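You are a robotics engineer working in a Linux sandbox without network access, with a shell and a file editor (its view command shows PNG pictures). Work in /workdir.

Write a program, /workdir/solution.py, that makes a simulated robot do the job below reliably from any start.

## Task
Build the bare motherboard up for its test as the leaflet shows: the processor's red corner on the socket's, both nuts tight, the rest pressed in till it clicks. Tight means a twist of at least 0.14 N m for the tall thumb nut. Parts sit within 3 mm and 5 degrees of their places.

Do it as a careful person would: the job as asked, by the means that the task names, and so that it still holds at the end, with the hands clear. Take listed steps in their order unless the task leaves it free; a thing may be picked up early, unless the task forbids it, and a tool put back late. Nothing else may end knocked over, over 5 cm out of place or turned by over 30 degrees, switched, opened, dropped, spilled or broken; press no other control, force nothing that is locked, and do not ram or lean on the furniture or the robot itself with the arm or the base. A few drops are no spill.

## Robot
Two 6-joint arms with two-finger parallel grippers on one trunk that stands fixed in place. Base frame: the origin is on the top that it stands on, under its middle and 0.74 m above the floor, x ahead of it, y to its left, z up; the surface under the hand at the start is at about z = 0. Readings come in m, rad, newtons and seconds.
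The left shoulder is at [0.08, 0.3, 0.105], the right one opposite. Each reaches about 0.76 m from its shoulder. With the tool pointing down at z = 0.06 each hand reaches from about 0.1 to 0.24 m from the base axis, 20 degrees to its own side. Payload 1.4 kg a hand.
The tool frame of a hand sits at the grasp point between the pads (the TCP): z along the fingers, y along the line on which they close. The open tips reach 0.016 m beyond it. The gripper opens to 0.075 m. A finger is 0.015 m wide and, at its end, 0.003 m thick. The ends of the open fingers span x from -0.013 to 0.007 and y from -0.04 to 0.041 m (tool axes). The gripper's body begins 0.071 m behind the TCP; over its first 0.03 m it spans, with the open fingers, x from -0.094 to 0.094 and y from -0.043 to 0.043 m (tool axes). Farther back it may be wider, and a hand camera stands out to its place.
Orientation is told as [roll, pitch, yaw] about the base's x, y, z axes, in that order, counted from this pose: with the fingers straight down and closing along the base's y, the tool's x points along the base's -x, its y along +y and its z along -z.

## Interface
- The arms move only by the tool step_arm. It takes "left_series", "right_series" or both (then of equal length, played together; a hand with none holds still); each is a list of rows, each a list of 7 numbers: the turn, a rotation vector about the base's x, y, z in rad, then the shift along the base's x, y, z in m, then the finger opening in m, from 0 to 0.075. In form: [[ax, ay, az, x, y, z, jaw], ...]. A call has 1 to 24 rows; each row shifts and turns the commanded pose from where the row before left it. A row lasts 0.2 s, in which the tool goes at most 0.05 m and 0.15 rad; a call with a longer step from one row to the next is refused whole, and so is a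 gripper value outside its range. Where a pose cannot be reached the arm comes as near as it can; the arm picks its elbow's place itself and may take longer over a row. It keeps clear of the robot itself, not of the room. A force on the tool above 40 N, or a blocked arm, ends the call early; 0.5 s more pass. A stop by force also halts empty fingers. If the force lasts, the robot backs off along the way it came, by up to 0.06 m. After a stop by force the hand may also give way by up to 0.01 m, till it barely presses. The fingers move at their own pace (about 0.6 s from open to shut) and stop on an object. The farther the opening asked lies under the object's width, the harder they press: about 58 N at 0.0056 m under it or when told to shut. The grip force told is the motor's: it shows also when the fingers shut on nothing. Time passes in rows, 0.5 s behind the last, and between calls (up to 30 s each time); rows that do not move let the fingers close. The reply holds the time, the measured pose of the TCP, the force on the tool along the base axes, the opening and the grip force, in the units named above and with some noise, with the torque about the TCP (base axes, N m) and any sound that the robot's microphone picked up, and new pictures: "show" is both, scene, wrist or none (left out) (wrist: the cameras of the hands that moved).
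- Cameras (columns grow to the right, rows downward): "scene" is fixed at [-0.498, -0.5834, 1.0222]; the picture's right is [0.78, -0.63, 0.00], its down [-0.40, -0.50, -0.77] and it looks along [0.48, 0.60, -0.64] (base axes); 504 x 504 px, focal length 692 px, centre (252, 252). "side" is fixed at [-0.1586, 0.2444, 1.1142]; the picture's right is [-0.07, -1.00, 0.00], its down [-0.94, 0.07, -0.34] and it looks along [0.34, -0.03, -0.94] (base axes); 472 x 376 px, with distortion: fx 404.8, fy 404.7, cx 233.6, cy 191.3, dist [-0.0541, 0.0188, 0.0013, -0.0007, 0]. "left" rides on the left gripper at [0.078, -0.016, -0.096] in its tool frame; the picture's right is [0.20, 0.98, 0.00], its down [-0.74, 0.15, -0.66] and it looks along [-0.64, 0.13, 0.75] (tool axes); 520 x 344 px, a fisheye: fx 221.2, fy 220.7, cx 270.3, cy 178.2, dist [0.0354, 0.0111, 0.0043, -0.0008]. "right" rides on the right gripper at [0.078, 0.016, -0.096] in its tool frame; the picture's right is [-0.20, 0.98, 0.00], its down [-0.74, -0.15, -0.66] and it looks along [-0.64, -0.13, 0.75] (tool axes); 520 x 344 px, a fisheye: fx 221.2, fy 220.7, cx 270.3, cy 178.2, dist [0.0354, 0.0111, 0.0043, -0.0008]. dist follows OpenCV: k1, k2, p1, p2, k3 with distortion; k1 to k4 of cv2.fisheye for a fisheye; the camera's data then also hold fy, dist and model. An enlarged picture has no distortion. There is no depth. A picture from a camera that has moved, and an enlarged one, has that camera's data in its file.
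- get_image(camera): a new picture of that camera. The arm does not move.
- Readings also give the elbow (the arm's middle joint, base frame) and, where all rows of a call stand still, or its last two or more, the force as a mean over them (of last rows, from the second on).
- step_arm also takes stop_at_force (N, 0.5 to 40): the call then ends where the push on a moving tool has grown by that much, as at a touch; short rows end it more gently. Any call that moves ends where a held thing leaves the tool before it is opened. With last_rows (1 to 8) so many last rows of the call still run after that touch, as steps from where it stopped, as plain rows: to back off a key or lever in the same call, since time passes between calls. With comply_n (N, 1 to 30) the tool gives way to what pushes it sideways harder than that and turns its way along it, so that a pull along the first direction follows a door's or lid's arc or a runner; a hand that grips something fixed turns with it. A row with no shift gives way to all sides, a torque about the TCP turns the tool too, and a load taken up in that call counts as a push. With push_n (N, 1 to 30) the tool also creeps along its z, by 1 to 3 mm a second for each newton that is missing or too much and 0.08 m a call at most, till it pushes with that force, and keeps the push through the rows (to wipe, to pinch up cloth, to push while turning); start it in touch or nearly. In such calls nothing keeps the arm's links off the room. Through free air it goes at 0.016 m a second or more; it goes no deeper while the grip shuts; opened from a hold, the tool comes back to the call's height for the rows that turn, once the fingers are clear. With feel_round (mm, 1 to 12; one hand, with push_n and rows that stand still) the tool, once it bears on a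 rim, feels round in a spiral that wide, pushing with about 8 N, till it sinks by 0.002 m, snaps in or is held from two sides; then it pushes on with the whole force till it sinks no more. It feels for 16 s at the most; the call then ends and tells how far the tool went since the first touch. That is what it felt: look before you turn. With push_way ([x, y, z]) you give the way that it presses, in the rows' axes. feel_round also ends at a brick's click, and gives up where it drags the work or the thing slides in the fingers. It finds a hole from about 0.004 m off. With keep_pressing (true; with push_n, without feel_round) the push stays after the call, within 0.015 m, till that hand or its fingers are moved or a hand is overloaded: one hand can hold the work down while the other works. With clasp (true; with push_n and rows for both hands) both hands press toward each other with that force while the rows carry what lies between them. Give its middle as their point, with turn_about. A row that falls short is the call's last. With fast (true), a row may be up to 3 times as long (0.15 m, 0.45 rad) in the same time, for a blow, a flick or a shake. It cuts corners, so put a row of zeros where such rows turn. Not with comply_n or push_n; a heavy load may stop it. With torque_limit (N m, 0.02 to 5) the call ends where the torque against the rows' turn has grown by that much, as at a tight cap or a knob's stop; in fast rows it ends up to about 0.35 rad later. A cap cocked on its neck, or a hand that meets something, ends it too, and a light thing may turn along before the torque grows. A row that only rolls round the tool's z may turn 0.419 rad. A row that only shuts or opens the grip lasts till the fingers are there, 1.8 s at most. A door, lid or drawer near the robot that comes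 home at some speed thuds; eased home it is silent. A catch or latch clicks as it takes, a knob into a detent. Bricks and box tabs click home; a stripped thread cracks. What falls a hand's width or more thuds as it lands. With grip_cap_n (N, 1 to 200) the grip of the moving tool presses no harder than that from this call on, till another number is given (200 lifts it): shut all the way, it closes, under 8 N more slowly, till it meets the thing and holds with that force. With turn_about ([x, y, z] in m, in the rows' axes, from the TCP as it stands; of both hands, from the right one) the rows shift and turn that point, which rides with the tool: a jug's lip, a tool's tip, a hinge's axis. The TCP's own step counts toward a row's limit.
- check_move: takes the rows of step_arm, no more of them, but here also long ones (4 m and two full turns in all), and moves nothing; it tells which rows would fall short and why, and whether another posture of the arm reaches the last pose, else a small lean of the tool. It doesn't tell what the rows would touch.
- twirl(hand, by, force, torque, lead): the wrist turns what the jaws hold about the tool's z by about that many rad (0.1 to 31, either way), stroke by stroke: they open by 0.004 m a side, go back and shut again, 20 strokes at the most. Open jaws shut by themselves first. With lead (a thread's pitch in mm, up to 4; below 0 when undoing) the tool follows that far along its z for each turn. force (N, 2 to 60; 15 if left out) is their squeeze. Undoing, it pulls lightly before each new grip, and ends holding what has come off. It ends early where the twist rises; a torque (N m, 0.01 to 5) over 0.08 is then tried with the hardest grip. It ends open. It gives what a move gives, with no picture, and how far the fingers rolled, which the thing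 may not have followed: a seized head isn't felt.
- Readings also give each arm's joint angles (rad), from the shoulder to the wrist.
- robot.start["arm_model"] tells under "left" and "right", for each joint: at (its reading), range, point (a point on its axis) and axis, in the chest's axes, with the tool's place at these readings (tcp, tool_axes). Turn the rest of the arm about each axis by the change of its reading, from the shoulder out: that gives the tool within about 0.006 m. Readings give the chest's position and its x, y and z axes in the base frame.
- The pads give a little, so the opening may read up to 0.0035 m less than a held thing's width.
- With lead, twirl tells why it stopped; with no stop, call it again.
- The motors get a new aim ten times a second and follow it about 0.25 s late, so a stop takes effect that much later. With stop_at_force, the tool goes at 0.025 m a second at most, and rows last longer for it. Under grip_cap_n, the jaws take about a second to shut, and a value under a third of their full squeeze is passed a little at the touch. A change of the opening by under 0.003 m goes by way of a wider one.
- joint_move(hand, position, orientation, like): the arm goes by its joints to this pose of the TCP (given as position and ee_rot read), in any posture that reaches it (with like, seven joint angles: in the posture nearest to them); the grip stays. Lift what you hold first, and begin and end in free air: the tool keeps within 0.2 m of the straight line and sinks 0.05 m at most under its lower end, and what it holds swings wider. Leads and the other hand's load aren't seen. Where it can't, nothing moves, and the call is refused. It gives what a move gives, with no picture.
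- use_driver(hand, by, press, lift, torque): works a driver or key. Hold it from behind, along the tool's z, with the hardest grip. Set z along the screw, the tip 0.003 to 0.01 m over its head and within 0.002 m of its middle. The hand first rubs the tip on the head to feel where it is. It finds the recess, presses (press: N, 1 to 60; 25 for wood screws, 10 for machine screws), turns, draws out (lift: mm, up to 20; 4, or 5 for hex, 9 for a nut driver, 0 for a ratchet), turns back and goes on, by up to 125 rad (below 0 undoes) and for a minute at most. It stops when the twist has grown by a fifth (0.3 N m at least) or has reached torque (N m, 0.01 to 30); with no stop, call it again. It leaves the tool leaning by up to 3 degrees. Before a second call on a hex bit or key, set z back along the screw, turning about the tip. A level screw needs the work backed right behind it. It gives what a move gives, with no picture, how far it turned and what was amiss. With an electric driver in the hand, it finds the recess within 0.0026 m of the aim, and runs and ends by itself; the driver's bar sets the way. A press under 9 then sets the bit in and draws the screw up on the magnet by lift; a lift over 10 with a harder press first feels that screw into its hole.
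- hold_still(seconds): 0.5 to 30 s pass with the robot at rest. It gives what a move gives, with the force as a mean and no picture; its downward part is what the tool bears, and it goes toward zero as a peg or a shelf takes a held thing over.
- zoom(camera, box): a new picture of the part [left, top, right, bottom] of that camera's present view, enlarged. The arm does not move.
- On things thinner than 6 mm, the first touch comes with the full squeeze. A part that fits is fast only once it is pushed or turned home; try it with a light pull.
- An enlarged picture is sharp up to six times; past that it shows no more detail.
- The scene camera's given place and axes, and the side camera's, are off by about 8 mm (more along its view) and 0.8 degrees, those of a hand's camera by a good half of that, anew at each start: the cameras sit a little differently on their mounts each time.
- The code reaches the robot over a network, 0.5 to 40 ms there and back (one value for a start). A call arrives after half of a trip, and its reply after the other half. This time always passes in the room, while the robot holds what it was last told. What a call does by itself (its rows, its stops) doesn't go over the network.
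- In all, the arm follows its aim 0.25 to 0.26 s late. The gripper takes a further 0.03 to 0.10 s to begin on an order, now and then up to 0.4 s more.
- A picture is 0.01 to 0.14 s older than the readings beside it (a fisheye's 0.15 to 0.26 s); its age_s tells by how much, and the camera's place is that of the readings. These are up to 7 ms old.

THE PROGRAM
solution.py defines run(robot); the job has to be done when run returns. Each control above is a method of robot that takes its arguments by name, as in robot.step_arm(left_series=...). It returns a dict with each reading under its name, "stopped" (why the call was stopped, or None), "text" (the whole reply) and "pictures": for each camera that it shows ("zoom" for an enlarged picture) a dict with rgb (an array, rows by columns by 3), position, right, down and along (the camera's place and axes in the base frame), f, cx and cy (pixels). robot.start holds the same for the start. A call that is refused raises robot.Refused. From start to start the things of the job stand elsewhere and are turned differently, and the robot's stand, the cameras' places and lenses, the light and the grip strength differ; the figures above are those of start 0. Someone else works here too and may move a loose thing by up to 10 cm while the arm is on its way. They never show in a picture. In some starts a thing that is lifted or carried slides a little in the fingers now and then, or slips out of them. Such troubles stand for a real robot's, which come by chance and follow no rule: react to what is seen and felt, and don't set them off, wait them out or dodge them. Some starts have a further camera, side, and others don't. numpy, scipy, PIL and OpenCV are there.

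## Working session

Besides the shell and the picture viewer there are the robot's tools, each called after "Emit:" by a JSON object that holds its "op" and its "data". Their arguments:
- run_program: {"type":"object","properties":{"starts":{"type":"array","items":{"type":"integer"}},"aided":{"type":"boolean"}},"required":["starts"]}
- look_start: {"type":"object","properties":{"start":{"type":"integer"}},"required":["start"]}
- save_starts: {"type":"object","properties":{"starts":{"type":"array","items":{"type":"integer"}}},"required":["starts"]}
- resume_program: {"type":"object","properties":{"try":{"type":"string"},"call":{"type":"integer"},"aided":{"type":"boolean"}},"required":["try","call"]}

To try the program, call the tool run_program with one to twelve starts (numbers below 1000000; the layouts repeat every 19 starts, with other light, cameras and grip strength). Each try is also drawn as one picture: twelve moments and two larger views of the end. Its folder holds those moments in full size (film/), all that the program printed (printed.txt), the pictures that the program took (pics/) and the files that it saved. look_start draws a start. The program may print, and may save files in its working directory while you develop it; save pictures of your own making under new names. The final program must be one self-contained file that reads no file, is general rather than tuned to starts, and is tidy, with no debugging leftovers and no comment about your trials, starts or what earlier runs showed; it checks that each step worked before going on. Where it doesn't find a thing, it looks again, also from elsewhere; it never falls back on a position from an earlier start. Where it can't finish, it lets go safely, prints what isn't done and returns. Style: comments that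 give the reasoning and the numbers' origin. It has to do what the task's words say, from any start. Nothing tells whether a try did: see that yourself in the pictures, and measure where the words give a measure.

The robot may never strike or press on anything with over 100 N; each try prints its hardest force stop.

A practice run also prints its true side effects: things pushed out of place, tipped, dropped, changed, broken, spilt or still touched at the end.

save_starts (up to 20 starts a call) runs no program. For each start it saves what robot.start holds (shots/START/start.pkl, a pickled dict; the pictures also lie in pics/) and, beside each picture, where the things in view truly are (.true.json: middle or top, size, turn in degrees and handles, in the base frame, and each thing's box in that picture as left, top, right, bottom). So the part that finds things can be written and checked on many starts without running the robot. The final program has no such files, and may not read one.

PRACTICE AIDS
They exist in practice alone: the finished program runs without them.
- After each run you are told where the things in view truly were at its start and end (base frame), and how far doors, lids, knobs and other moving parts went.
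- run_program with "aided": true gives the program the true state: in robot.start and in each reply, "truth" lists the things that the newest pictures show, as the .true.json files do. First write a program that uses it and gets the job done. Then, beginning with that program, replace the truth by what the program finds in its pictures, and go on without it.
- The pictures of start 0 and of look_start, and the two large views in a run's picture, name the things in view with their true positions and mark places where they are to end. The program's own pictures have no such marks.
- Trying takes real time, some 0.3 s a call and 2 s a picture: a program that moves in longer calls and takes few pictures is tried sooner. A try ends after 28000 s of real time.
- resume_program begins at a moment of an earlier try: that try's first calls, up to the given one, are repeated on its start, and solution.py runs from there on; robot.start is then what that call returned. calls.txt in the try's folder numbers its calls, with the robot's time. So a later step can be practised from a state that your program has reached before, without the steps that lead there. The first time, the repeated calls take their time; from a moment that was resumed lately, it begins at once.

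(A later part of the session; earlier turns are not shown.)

```bash
cd /workdir; cat src/d_station.py src/e_hand.py src/f_parts.py
```

```text
from c_shapes import *


# ---------------------------------------------------------------------------------------------
# The test station, measured from close pictures. Its frame is the program's world frame: the
# origin is on the table under the board's middle, x points to the ports, z up.
# ---------------------------------------------------------------------------------------------

MAT_TOP, PCB_TOP = 12.0, 31.0


def board_solids():
    def on_pcb(x, y, length, width, height, colour, **more):
        return block(x, y, length, width, PCB_TOP, PCB_TOP + height, colour, **more)

    solids = block(0, 0, 202, 240, MAT_TOP, PCB_TOP - 6, 'black', fillet=2.5)
    solids += block(0, 0, 191.6, 229.6, PCB_TOP - 1, PCB_TOP, 'blue', fillet=0.4)
    solids += rim(6, -40, 44.3, 44.3, 3, PCB_TOP, PCB_TOP + 6.1, 'white')
    solids += on_pcb(6, -40, 38.3, 38.3, 3.9, 'white')
    solids += block(6, -40, 34, 34, PCB_TOP + 3.9, PCB_TOP + 4, 'gold')
    for x, y, length, width in ((55, -40, 18.5, 60.5), (-68, 86, 36.5, 36.5)):
        solids += rim(x, y, length, width, 2, PCB_TOP, PCB_TOP + 4.3, 'black')
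        solids += on_pcb(x, y, length - 4, width - 4, 1.3, 'black', share=0)
    solids += on_pcb(-52, -40, 6, 138.5, 8, 'black') + on_pcb(-75, -40, 6, 138.5, 8, 'black')
    solids += on_pcb(12, 62, 90, 7.9, 11, 'white') + on_pcb(46, 100, 27, 7.8, 10.9, 'black')
    solids += on_pcb(-18, 101, 9.8, 12.8, 8, 'red') + on_pcb(-22, 36, 9.2, 16.8, 8, 'blue')
    solids += on_pcb(-78, 50, 6.8, 14.8, 7.8, 'black') + on_pcb(-34, 84, 14.2, 14.2, 1.3, 'black')
    solids += on_pcb(10, -107.5, 52, 9, 11, 'white')
    solids += rod(28, 36, 20, PCB_TOP, PCB_TOP + 4, 'metal')
    for y, width, height, colour in ((14, 16, 15, 'metal'), (-14, 30, 12, 'blue'),
                                     (-46, 16, 16, 'metal'), (-68, 18, 16, 'metal'),
                                     (-92, 12, 15, 'white')):
        solids += on_pcb(87, y, 17, width, height, colour)
    capacitors = ([(39, -8 - 9 * k) for k in range(8)] + [(20 + 12 * k, 80) for k in range(4)]
                  + [(50, 30), (60, 30), (52, -92), (62, -92)])
    for x, y in capacitors:
        solids += rod(x, y, 6, PCB_TOP, PCB_TOP + 6, 'metal')
    for x, y in itertools.product((-88, 88), (-106, 106)):
        solids += rod(x, y, 6, PCB_TOP, PCB_TOP + 1.5, 'metal')
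    for y in (4, -84):
        solids += rod(6, y, 4, PCB_TOP, PCB_TOP + 24.5, 'metal')
    return solids


def holder_solids():
    """The slots, posts, nest and pins on the mat, in which the parts may be laid out."""
    solids = []
    for x, y, length, width, top in (
            (55.5, 290.3, 90, 7.8, 20.3), (7, 290.3, 6, 8, 42.2), (111.5, 290.3, 6, 8, 42.2),
            (85.4, 232.3, 27, 7.8, 20.3), (60.6, 232.3, 6, 8, 42.2), (108.6, 232.3, 6, 8, 42.2),
            (-4.6, 172.3, 10, 13.2, 20.3), (55.5, 172.3, 7.7, 15.2, 20.3),
            (115.3, 172.3, 9.5, 17.1, 20.3), (97, -245, 6, 139, 21.4), (139, -245, 6, 139, 21.4),
            (-115, -178, 41.4, 41.4, 24)):
        solids += block(x, y, length, width, MAT_TOP, top, 'metal')
    solids += rim(-115, -178, 41.4, 41.4, 1.3, 24, 26.8, 'metal')
    for x, y in ((-27, -165), (33, -165), (-47, -224), (-47, -312), (30, -224), (30, -312)):
        solids += rod(x, y, 4, MAT_TOP, 25, 'metal')
    return solids


BOARD = Shape(board_solids())
HOLDERS = Shape(holder_solids(), 2)
# The mat bears pale lettering, the table a rectangle of yellow tape.
MAT = Shape(box(-155, 165, -340, 340, 0, MAT_TOP - 1, 'other')
            + box(-155, 165, -340, 340, MAT_TOP - 1, MAT_TOP, 'mat')
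            + box(-151, -135, -98, 98, MAT_TOP, MAT_TOP + 0.1, 'metal', share=0), 5)
TABLE = Shape(box(-450, 450, -700, 520, -50, 0, 'table') + rim(-85, 283, 524, 455, 12, 0, 0.1, 'gold'), 100)
# What bounds the work place: the leaflet behind the mat, a wall to its left, laundry to its right.
SURROUNDINGS = Shape(
    [Solid([(x, y, z) for x, z in ((184, 0), (378, 0), (281, 268)) for y in (-222, 204)], 'other'),
     Solid([(x, y, z) for z, half, near in ((0, 140, -365), (100, 110, -400), (145, 60, -440))
            for x in (-half, half) for y in (near, -1000 - near)], 'other')]
    + box(-600, 600, 490, 590, 0, 900, 'other'), 100)
# Till a place has been seen, a part may stand there up to the graphics card's height.
UNSEEN = Shape(box(-450, 450, -700, 490, 0, 80, 'table'), 100)
STATION = [(shape, np.eye(4)) for shape in (BOARD, HOLDERS, MAT, TABLE, SURROUNDINGS)]
from d_station import *
from functools import cached_property, lru_cache


# ---------------------------------------------------------------------------------------------
# The robot's own bulk, from the task's figures and from pictures of one hand taken by the other.
# A moving arm is a set of balls; what it must keep clear of are solids.
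# ---------------------------------------------------------------------------------------------

WIDEST = 75 * MM
TIP = 16 * MM
# Cuts through a shut finger: z, back x, front x, inner y, outer y (tool axes, mm).
FINGER = np.array([(16, -6.3, 6.5, -0.16, 2.84), (-12.2, -30, 7.6, 0.58, 7.14),
                   (-43.3, -51, 8.8, 2.6, 19.1)])
PALM = Shape(box(-94, 9, -50, 50, -85, -44, 'other'), 50)
WRIST = Shape(rod(-44, 0, 62, -200, -85, 'other') + box(-20, 80, -18, 18, -120, -100, 'other')
              + box(74, 102, -28, 28, -120, -90, 'other'), 50)
LINK = Shape(rod(0, 0, 96, -45, 290, 'other'), 50)
MOTOR = Shape(rod(0, 0, 80, -38, 100, 'other'), 50)
FOOT = Shape(rod(0, 0, 92, -90, -45, 'other') + rod(0, 0, 124, -45, 40, 'other')
             + block(0, 0, 74, 202, -105, -90, 'other'), 50)
MAST = Shape(rod(0, 0, 104, 0, 110, 'other') + rod(-10, 0, 70, 110, 700, 'other'), 50)


@lru_cache(None)
def finger_shape(opening_mm):
    solids = [Solid([(x, way * (opening_mm / 2 + y), z) for z, back, front, inner, outer in cuts
                     for x in (back, front) for y in (inner, outer)], 'black', fillet=0.7)
              for way in (1, -1) for cuts in (FINGER[:2], FINGER[1:])]
    return Shape(solids, 0.5)


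def hand_bodies(tool, opening):
    return [(finger_shape(round(2 * opening / MM) / 2), tool), (PALM, tool), (WRIST, tool)]


def hand_ball_table():
    """Rows of x, y, z, radius, and the share of the opening by which the ball moves along y."""
    balls, z = [], 14.6
    while z > -50:
        front, inner, outer = (np.interp(-z, -FINGER[:, 0], FINGER[:, k]) for k in (2, 3, 4))
        back = np.interp(-z, (-16, 3, 19, 31, 39, 44), (-6, -20, -33, -47, -66, -94))
        radius = (outer - inner) / 2
        for x in np.linspace(back + radius, front - radius, 5):
            balls += [(x, way * (inner + radius), z, radius, way / 2) for way in (1, -1)]
        z -= 1.7 * radius
    balls += [(x, y, -72, 16, 0) for x in (-79, -56, -32, -8) for y in (-28, 0, 28)]
    balls += [(x, 0, -110, 14, 0) for x in (5, 30, 55)] + [(88, y, -105, 17, 0) for y in (-14, 14)]
    balls += [(-44, 0, z, 32, 0) for z in (-105, -135, -165)]
    return np.array(balls) * [MM, MM, MM, MM, 1]


HAND_BALLS = hand_ball_table()
HAND_RADII = HAND_BALLS[:, 3]
OUTER_BALLS = [0, 1, -5, -4]  # the fingertips and the camera, which may meet their own arm
# Balls along the arm, as mixes of the six points of its skeleton.
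LINK_BALLS = np.array([[max(1 - abs(at - k), 0) for k in range(6)]
                       for at in (0.55, 0.8, 1, 2, 2.25, 2.5, 2.75, 3, 4, 4.5)])
LINK_RADIUS = 42 * MM


def hand_centres(tool, opening):
    spread_out = np.asarray(opening)[..., None, None] * HAND_BALLS[:, 4:] * Y
    return apply(tool, HAND_BALLS[:, :3] + spread_out)
from e_hand import *


# ---------------------------------------------------------------------------------------------
# The parts, measured from close pictures. A part's origin is the middle of what goes into its
# socket, at the bottom; its axes are the world's once it sits as the leaflet shows.
# ---------------------------------------------------------------------------------------------

def pinch(axis, low, high, depths, cost=0.0, spins=1):
    """Grips on two opposite faces of a box (mm): from all round the closing axis, at its middle
    and near its ends, with the fingertips each of these depths in. A round part has several spins.

    Each grip is a tool pose in the part's axes, a width and a cost, which grows as the pads cover
    less of the faces."""
    middle, half = (np.add(high, low) / 2) * MM, (np.subtract(high, low) / 2) * MM
    length = np.eye(3)[np.argmax(half * (1 - axis))]
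    ends = (0, 1, -1) if half @ length > 20 * MM else (0,)
    pad = np.array(list(itertools.product(np.arange(-6, 7), [0], np.arange(0.25, 16, 0.5)))) * MM
    for angle, end, depth in itertools.product(np.arange(24) * 15 * DEG, ends, depths):
        way = rot(axis * angle) @ length
        aim = end * length * (half @ length - 9 * MM)
        entry = np.min((half + aim * np.sign(way)) / np.maximum(np.abs(way), 1e-9))
        place = aim + way * (depth * MM - entry - TIP)
        for y in (axis, -axis):
            tool = pose(place, np.c_[np.cross(y, way), y, way])
            area = 0.5 * (np.abs(apply(tool, pad)) < half).all(1).sum()
            if area > 8 and end * (way @ length) < 0.8:
                for spin in np.arange(spins) * np.pi / spins:
                    yield (turned(Z * spin) @ shifted(tool, middle), 2 * half @ axis,
                           cost + 4 / np.sqrt(area))


class Kind:
    """A sort of part. `turns` is how many turns about z leave it looking the same, `entry` how far
    above its seat (mm) it first meets its socket or studs, `drop` how far above it may be let go,
    and `stands` whether it stands firmly on the table. `holders` are its places on the mat."""

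    def __init__(self, name, solids, pinches, seats, entry, turns=2, drop=0, stands=False, holders=()):
        self.name, self.shape, self.pinches = name, Shape(solids, 0.6), pinches
        self.seats, self.entry, self.drop, self.stands = np.array(seats) * MM, entry * MM, drop * MM, stands
        self.turns = turned(np.outer(np.arange(turns) * 2 * np.pi / turns, Z))
        self.holders = np.array(holders) * MM

    @cached_property
    def grips(self):
        """Tool poses, widths and costs of the grips in which only the pads touch the part."""
        tools, widths, costs = map(np.array, zip(*itertools.chain(*self.pinches)))
        part = [(self.shape, np.eye(4))]
        # Opened by 2 mm a side, all of the hand should be that far from the part.
        gap = clearance(hand_centres(tools, widths + 4 * MM), HAND_RADII, part, 2 * MM) / MM
        lever = norm(np.cross(apply(tools, 0.7 * TIP * Z) - self.shape.middle, tools[:, :3, 1]))
        costs = costs + lever / 0.1 + 0.5 * (2 - gap)
        return tools[gap > 0.5], widths[gap > 0.5], costs[gap > 0.5]


def heat_sink(length, width, height, fins, colour):
    solids = block(0, 0, length, width, 0, 4, colour)
    for k, y in enumerate(np.linspace(0.55 - width / 2, width / 2 - 0.55, fins)):
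        solids += block(0, y, length, 1.1, 4, height, colour, share=0.15 if 0 < k < fins - 1 else 1)
    return solids


def socket_frame():
    solids = rim(0, 0, 45.3, 45.3, 6.55, 6.5, 9, 'red')
    for way in (1, -1):
        solids += box(-26, 26, 22.65 * way, 52 * way, 0, 9, 'red')
        solids += box(22.65 * way, 26 * way, -22.65, 22.65, 0, 9, 'red')
        solids += rod(0, 44 * way, 4.8, -0.05, 9.05, 'black')
    return solids


def card(tongue, left, right, top, colour):
    return (block(0, 0, tongue, 3, 0, 8, 'gold') + box(left, right, -0.8, 0.8, 8, top, colour)
            + box(right, right + 1, -8, 8, 8, top + 4, 'metal'))


def both_ways(half_x, half_y, z0, z1, depths, costs=(0, 0)):
    return [pinch(axis, (-half_x, -half_y, z0), (half_x, half_y, z1), depths, cost)
            for axis, cost in zip((X, Y), costs)]


LONG_SINK = Kind('long heat sink', heat_sink(14, 56, 22, 19, 'purple'),
                 both_ways(7, 28, 0, 22, (7, 13), (0, 0.5))
                 + [pinch(Z, (-7, -28, 0), (7, 28, 22), (10,), 0.3)],
                 [(55, -40, 32.4)], entry=3, stands=True)
SQUARE_SINK = Kind('square heat sink', heat_sink(32, 32, 17, 11, 'gold'),
                   both_ways(16, 16, 0, 17, (6, 11)) + [pinch(Z, (-16, -16, 0), (16, 16, 17), (6, 11))],
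                   [(-68, 86, 32.4)], entry=3, stands=True)
PROCESSOR = Kind('processor',
                 block(0, 0, 38, 38, 0, 2.3, 'green') + block(0, 0, 29.7, 29.7, 2.3, 6, 'metal')
                 + prism([(-14.6, 14.6), (-14.6, 5.6), (-5.6, 14.6)], 6, 6.1, 'red'),
                 both_ways(14.85, 14.85, 2.3, 6, (3.1,)) + both_ways(14.85, 14.85, 2.3, 6, (1.5,), (4, 4))
                 + both_ways(19, 19, 0, 2.3, (1.8, 4), (1, 1)),
                 [(6, -40, 35)], entry=2.1, turns=1, stands=True, holders=[(-115, -178, 24)])
FRAME = Kind('socket frame', socket_frame(),
             [pinch(X, (-26, -52, 0), (26, 52, 9), (4.5, 7.5))]
             + [pinch(Z, (-19, y, 0), (19, y + 28, 9), (10,)) for y in (-52, 24)],
             [(6, -40, 31.2)], entry=24.3, drop=5, stands=True, holders=[(-47, -268, 18.5)])
COOLER = Kind('cooler',
              block(0, 0, 30, 30, 0, 3, 'metal') + block(0, 0, 16, 104, 3, 6.1, 'metal')
              + block(0, 0, 50.3, 50, 6.1, 27.9, 'metal') + rim(0, 0, 53.4, 53.4, 1.4, 23.9, 32, 'black')
              + rod(0, 44, 5, 2.95, 6.15, 'black') + rod(0, -44, 5, 2.95, 6.15, 'black'),
              both_ways(26.7, 26.7, 23.9, 32, (9,)),
              [(6, -40, 40.6)], entry=12, stands=True, holders=[(30, -268, 12)])
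NUT = Kind('thumb nut',
           rod(0, 0, 9.3, 0, 26.1, 'gold') + rod(0, 0, 18.1, 26.1, 37, 'gold')
           + rod(0, 0, 4.6, -0.05, 37.05, 'black'),
           [pinch(X, (-9, -2, 26.1), (9, 2, 37), (9,), spins=6),
            pinch(X, (-4.6, -2, 0), (4.6, 2, 20), (6, 10), 0.2, spins=6)],
           [(6, 4, 50.5), (6, -84, 50.5)], entry=5, turns=12)  # where its thread begins to bear
FAN = Kind('fan',
           prism([(a * x, b * y) for a in (1, -1) for b in (1, -1)
                  for x, y in ((25, 22), (24.6, 23.5), (23.5, 24.6), (22, 25))], 0, 15, 'black')
           + rod(0, 0, 47.2, 14, 15.05, 'black') + rod(0, 0, 14.8, 14, 15.1, 'white', share=0),
           both_ways(25, 25, 0, 15, (5.5, 9)), [(6, -40, 68.5)], entry=4, turns=4, stands=True)
MEMORY = Kind('memory stick',
              block(0, 0, 1.6, 133, 0, 8.5, 'green') + block(0, 0, 5.2, 133, 8.5, 34, 'metal')
              + box(-2.65, 2.65, -60.3, -8.4, 14.5, 27.3, 'red')
              + box(-2.5, 2.5, -66, -47.3, 33, 34.05, 'red'),
              [pinch(X, (-2.6, -50, 8.5), (2.6, 50, 34), (9, 15)),
               pinch(Z, (-2.6, -50, 0), (2.6, 50, 34), (4.6,), 1)],
              [(-52, -40, 32.8), (-75, -40, 32.8)], entry=6.2, turns=1,
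              holders=[(97, -245, 14), (139, -245, 14)])
BOOT_STICK = Kind('boot stick',
                  block(0, 0, 4.6, 12, 0, 11.5, 'metal') + block(0, 0, 7.9, 17, 11.5, 44, 'gold', fillet=1.5),
                  both_ways(4, 8.5, 26, 44, (6.5, 12), (0, 0.1)) + both_ways(4, 8.5, 11.5, 24, (6.5,)),
                  [(-22, 36, 32)], entry=7, holders=[(115.3, 172.3, 13)])
BUTTON = Kind('start button',
              block(0, 0, 5, 8, 0, 11.6, 'black') + block(0, 0, 15, 15, 11.6, 23.6, 'white', fillet=1)
              + rod(0, 0, 10, 23.6, 26, 'red'),
              both_ways(7.5, 7.5, 11.6, 23.6, (6, 10)) + both_ways(2.5, 4, 0, 9, (7,), (0.3, 0.5)),
              [(-18, 101, 32)], entry=7)
BUZZER = Kind('buzzer',
              block(0, 0, 2.7, 10, 0, 13.9, 'black') + rod(0, 0, 13, 13.9, 24, 'black')
              + rod(0, 0, 2.5, 23, 24.05, 'metal'),
              [pinch(X, (-6.5, -2, 13.9), (6.5, 2, 24), (6, 9), spins=6),
               pinch(X, (-1.35, -5, 0), (1.35, 5, 10), (6, 9), 0.2),
               pinch(Y, (-1.35, -5, 0), (1.35, 5, 10), (5, 9), 0.4)],
              [(-78, 50, 32)], entry=7)
GRAPHICS_CARD = Kind('graphics card',
                     card(84, -52.2, 80.2, 63.7, 'red') + box(-42, 50, 0.8, 11.5, 13.9, 59.4, 'black')
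                     + box(62, 80.2, 0.8, 6, 23.5, 51.7, 'blue')
                     + sum((block(x, -1.3, 12.3, 1, 35.4, 47.8, 'black') for x in (-38, -18, 26, 46)), []),
                     [pinch(Y, (-42, -0.8, 13.9), (50, 11.5, 59.4), (9,)),
                      pinch(Z, (-42, 0.8, 13.9), (50, 11.5, 59.4), (8.5,)),
                      pinch(Z, (-42, -1.5, 0), (42, 1.5, 63.7), (5, 9), 0.2)],
                     [(12, 62, 34)], entry=8, turns=1)
NETWORK_CARD = Kind('network card',
                    card(21, -30, 46, 52, 'green') + box(-16, 0, 0.8, 2.5, 23.8, 38, 'black')
                    + box(6, 18, 0.8, 4.1, 21.8, 36, 'black') + box(28, 46, 0.8, 7.1, 19.8, 36, 'metal'),
                    [pinch(Y, (-30, -0.8, 38), (42, 0.8, 52), (8, 11.5)),
                     pinch(Y, (-30, -0.8, 8), (-12, 0.8, 36), (10,)),
                     pinch(Z, (-30, -1.5, 8), (-13, 1.5, 52), (3, 6), 0.2),
                     pinch(Z, (-10, -1.5, 0), (10, 1.5, 52), (4, 7), 0.2),
                     pinch(Z, (14, -1.5, 8), (42, 1.5, 52), (4, 6.5), 0.2)],
                    [(46, 100, 34)], entry=8, turns=1)

# The leaflet's steps 2 to 10, in their order.
KINDS = [LONG_SINK, SQUARE_SINK, PROCESSOR, FRAME, COOLER, NUT, FAN, MEMORY, BOOT_STICK, BUTTON,
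         BUZZER, GRAPHICS_CARD, NETWORK_CARD]
```

```bash
cd /workdir; cat src/g_calibration.py src/h_edges.py
```

```text
from f_parts import *


# ---------------------------------------------------------------------------------------------
# Where a hand truly is
# ---------------------------------------------------------------------------------------------

class Calibration:
    """Turns an arm's read posture into the true pose of its tool in the world.

    The unknowns are the arm's mount, the hand's mount and, for each joint, an offset, a scale, the
    sag under the arm's weight and the play. They are fitted to every pose that a picture of the
    board has given so far."""

    # What to expect of each unknown, and give or take how much (rad, m, rad per N m): the task's
    # figures for the mounts and offsets, the rest from comparing readings with pictures.
    EXPECTED = np.r_[np.zeros(24), [0, 0.0012, 0.0008, 0.007, 0.007, 0.007], [0.002] * 6]
    SPREAD = np.r_[[0.01, 0.01, 0.04], [0.02, 0.02, 0.005], [0.005] * 3, [0.001] * 3,
                   [0.01, 0.01, 0.01, 0.035, 0.035, 0.05], [0.002] * 6,
                   [1e-4, 0.0007, 0.0012, 0.003, 0.004, 0.004], [0.0005] + [0.001] * 5]
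    # Rough masses (kg) of upper arm, forearm, the two wrist links and the hand.
    MASSES = (1.2, 1.0, 0.47, 0.4, 0.6)

    def __init__(self, linkage, eye):
        self.linkage, self.eye = linkage, eye
        self.told_base = np.eye(4)
        self.values = self.EXPECTED
        self.covariance = np.diag(self.SPREAD ** 2)
        self.sights = []

    def base(self, values=None):
        values = self.values if values is None else values
        foot = pose(self.linkage.foot)
        return self.told_base @ nudged(foot, values[..., :6]) @ inv(foot)

    def hand(self, values=None):
        return nudged(np.eye(4), (self.values if values is None else values)[..., 6:12])

    def joint_errors(self, q, came=0.0, values=None):
        """True less read angles. `came` is the way the yaw joint, which bears no weight, last went."""
        values = self.values if values is None else values
        tool, points, axes = self.linkage.chain(q)
        centres = [(points[..., k, :] + points[..., k + 1, :]) / 2 for k in (1, 2, 3, 4)]
        centres.append(apply(tool, np.array([-0.035, 0, -0.09])))
        load = np.zeros_like(q)
        for k, (mass, centre) in enumerate(zip(self.MASSES, centres)):
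            moment = np.cross(centre[..., None, :] - points, -9.81 * mass * Z)
            load[..., :k + 2] += dot(moment, axes)[..., :k + 2]
        play = np.tanh(load / 0.1)
        play[..., 0] = -came
        terms = np.stack([np.ones_like(q), q, load, play], -2)
        return (terms * values[..., 12:].reshape(values.shape[:-1] + (4, 6))).sum(-2)

    def tool(self, q, came=0.0, values=None):
        true = q + self.joint_errors(q, came, values)
        return self.base(values) @ self.linkage.tool(true) @ self.hand(values)

    def camera(self, q, came=0.0, values=None):
        return self.tool(q, came, values) @ self.eye

    def posture(self, tool):
        """The read posture that truly puts the tool at this pose, and its room."""
        true, exists = self.linkage.solve(inv(self.base()) @ tool @ inv(self.hand()))
        q = true - self.joint_errors(true)
        return q, np.where(exists, np.minimum(self.linkage.room(true), self.linkage.room(q)), -1.0)

    def varied(self):
        """The values, then the values with each one changed a little."""
        return self.values + 1e-6 * np.eye(len(self.values) + 1, len(self.values), -1)

    def camera_covariance(self, q, came):
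        cameras = self.camera(q, came, self.varied())
        slopes = step_between(cameras[0], cameras[1:]) / 1e-6
        return slopes.T @ self.covariance @ slopes

    def learn(self):
        """Least squares over all sights; one that disagrees with the rest loses its weight."""
        q, came, cameras, whiten = map(np.array, zip(*self.sights))
        for _ in range(3):
            misses = step_between(cameras, self.camera(q, came, self.varied()[:, None]))
            misses = np.einsum('nij,vnj->vni', whiten, misses)
            slopes = (misses[1:] - misses[0]) / 1e-6
            pull = (self.values - self.EXPECTED) / self.SPREAD ** 2
            weights = np.ones(misses.shape[1])
            for _ in range(4):
                weighted = (slopes * weights[:, None]).reshape(len(pull), -1)
                normal = weighted @ slopes.reshape(len(pull), -1).T + np.diag(self.SPREAD ** -2.0)
                self.covariance = np.linalg.inv(normal)
                change = -self.covariance @ (weighted @ misses[0].ravel() + pull)
                left = misses[0] + np.einsum('v,vni->ni', change, slopes)
                weights = 1 / (1 + dot(left, left) / 20)
            self.values = self.values + change
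            if np.abs(change).max() < 0.002:
                break
from g_calibration import *


# ---------------------------------------------------------------------------------------------
# Measuring: a shape's edges are fitted to the edges in a picture.
# ---------------------------------------------------------------------------------------------

def camera_pose(picture):
    axes = np.array([picture['right'], picture['down'], picture['along']]).T
    return pose(picture['position'], Rotation.from_matrix(axes).as_matrix())


class View:
    """An enlarged picture with its camera's pose in the world and that pose's covariance.

    `blockers` lists the (shape, pose) of known things that may stand in front of what is sought."""

    def __init__(self, picture, camera, doubt, blockers=()):
        self.rgb, self.f = picture['rgb'], picture['f']
        self.centre = np.array([picture['cx'], picture['cy']]) - 0.5
        self.size = np.array(self.rgb.shape[1::-1])
        self.camera, self.doubt, self.blockers = camera, doubt, list(blockers)
        self.smooth = cv2.GaussianBlur(self.rgb.astype(np.float32), (0, 0), 0.8)
        # Most of a picture is plain, so its median slope is the slope of its grain.
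        self.grain = float(np.median(norm(self.smooth[2::7, ::7] - self.smooth[:-2:7, ::7]))) / 2

    @property
    def eye(self):
        return self.camera[:3, 3]

    def pixels(self, points):
        local = (points - self.eye) @ self.camera[:3, :3]
        return self.centre + self.f * local[..., :2] / np.maximum(local[..., 2:], 1e-3)

    def holds(self, pixels, border=3):
        return ((pixels > border) & (pixels < self.size - 1 - border)).all(-1)

    def blocked(self, points):
        """Which points known things hide. What a point merely rests on does not count."""
        return hidden(points + 4 * MM * unit(self.eye - points), self.eye, self.blockers, 0.5 * MM)

    def edges_of(self, shape, frame, most):
        """Visible edge points: their numbers, pixels, normals in the picture, and how many pixels
        a step of the pose moves each along its normal."""
        eye = apply(inv(frame), self.eye)
        index, points, _ = shape.facing_edges(eye)
        points = apply(frame, points)
        pixels = self.pixels(points)
        keep = np.flatnonzero(self.holds(pixels))[:3 * most]
        keep = keep[~hidden(shape.edge_points[index[keep]], eye, [(shape, np.eye(4))])]
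        keep = keep[~self.blocked(points[keep])][:most]
        index, points, pixels = index[keep], points[keep], pixels[keep]
        across = np.cross(points - self.eye, shape.edge_ways[index] @ frame[:3, :3].T)
        normals = across @ self.camera[:3, :2]
        depth = (points - self.eye) @ self.camera[:3, 2]
        across *= (self.f / depth / norm(normals))[:, None]
        return index, pixels, unit(normals), np.c_[np.cross(points - frame[:3, 3], across), across]

    def steps_near(self, pixels, normals, reach):
        """The clearest steps of colour along each normal: their offsets and clearness (0 to 1)."""
        offsets = np.arange(-reach - 2, reach + 3)
        line = pixels[:, None] + normals[:, None] * offsets[:, None]
        along = normals[:, None, ::-1] * [1, -1]
        left, middle, right = (cv2.remap(self.smooth, (line + k * along).astype(np.float32), None,
                                         cv2.INTER_LINEAR, borderMode=cv2.BORDER_REPLICATE)
                               for k in (-2, 0, 2))
        profile = (left + middle + right) / 3
        # A slope along the edge belongs to some other edge that crosses it.
        slope = norm(profile[:, 2:] - profile[:, :-2]) / 2 - norm(left - right)[:, 1:-1] / 6
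        before, here, after = slope[:, :-2], slope[:, 1:-1], slope[:, 2:]
        faint = 1.5 * self.grain + 0.015 * (norm(profile[:, 2:-2]) + 20)
        clear = np.where((here > before) & (here >= after), np.maximum(here, 0) / faint, 0) ** 2
        exact = offsets[2:-2] + 0.5 * (before - after) / np.minimum(before + after - 2 * here, -1e-6)
        best = np.argsort(-clear, 1)[:, :3 + reach // 8]
        clear = np.take_along_axis(clear, best, 1)
        return np.where(clear > 0, np.take_along_axis(exact, best, 1), 0), clear / (clear + 1)


def nearest_steps(offsets, clear, expected, width):
    """For each edge point, the offset of the picture's step near the expected one, and its weight."""
    weights = clear * np.exp(-0.5 * ((offsets - expected[..., None]) / width) ** 2)
    total = weights.sum(-1)
    return (weights * offsets).sum(-1) / (total + 1e-9), total / (total + 0.15)


def fit_edges(view, shape, guess, doubt, tries=40, most=400):
    """The shape's pose as this view has it, its covariance, and the share of edges that were found.

    The search begins as wide as the doubt, from many random poses, and narrows down."""
    prior, frame = np.linalg.inv(doubt), guess
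    starts = np.random.default_rng(0).multivariate_normal(np.zeros(6), doubt, tries + 1)
    starts[0] = 0
    reaches = None
    while reaches != []:
        _, pixels, normals, slopes = view.edges_of(shape, frame, most)
        if len(pixels) < 20:
            return guess, doubt, 0.0
        if reaches is None:
            widest = np.clip(3 * np.sqrt(dot(slopes @ doubt, slopes).mean()), 5, 64)
            reaches = [int(widest / 2.5 ** k) for k in range(4) if widest / 2.5 ** k >= 5] + [4, 3]
        reach = reaches.pop(0)
        offsets, clear = view.steps_near(pixels, normals, reach)
        pull = prior @ step_between(guess, frame)
        products = (slopes[:, :, None] * slopes[:, None]).reshape(len(slopes), -1)
        # Points of one edge share their errors: all together count as some 40 free ones.
        share = min(1.0, 40 / len(slopes))
        steps = starts
        for width in np.geomspace(max(reach / (4 if len(starts) > 1 else 2.5), 1), max(reach / 12, 0.9), 7):
            found, weights = nearest_steps(offsets, clear, steps @ slopes.T, width)
            scaled = weights * share / (0.6 * width) ** 2
            normal = (scaled @ products).reshape(-1, 6, 6) + prior
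            steps = np.linalg.solve(normal, ((scaled * found) @ slopes - pull)[..., None])[..., 0]
        best = np.argmax(weights.mean(1) - 0.002 * dot(steps @ prior, steps))
        frame, starts = nudged(frame, steps[best]), starts[:1]
    return frame, np.linalg.inv(normal[best]), weights[best].mean() / 0.87


def measure(views, shape, guess, doubt, tries=40):
    """A pose from several views, each trusted only as far as its camera's pose is known."""
    frame, qualities = guess, []
    for view in views:
        loose = doubt + carried(view.doubt, frame[:3, 3] - view.eye)
        seen, left, quality = fit_edges(view, shape, frame, loose, tries)
        qualities.append(quality)
        if quality > 0.25:
            gain = doubt @ np.linalg.inv(loose)
            frame = nudged(frame, gain @ step_between(frame, seen))
            doubt = doubt - gain @ (loose - left) @ gain.T
    return frame, (doubt + doubt.T) / 2, np.array(qualities)
```

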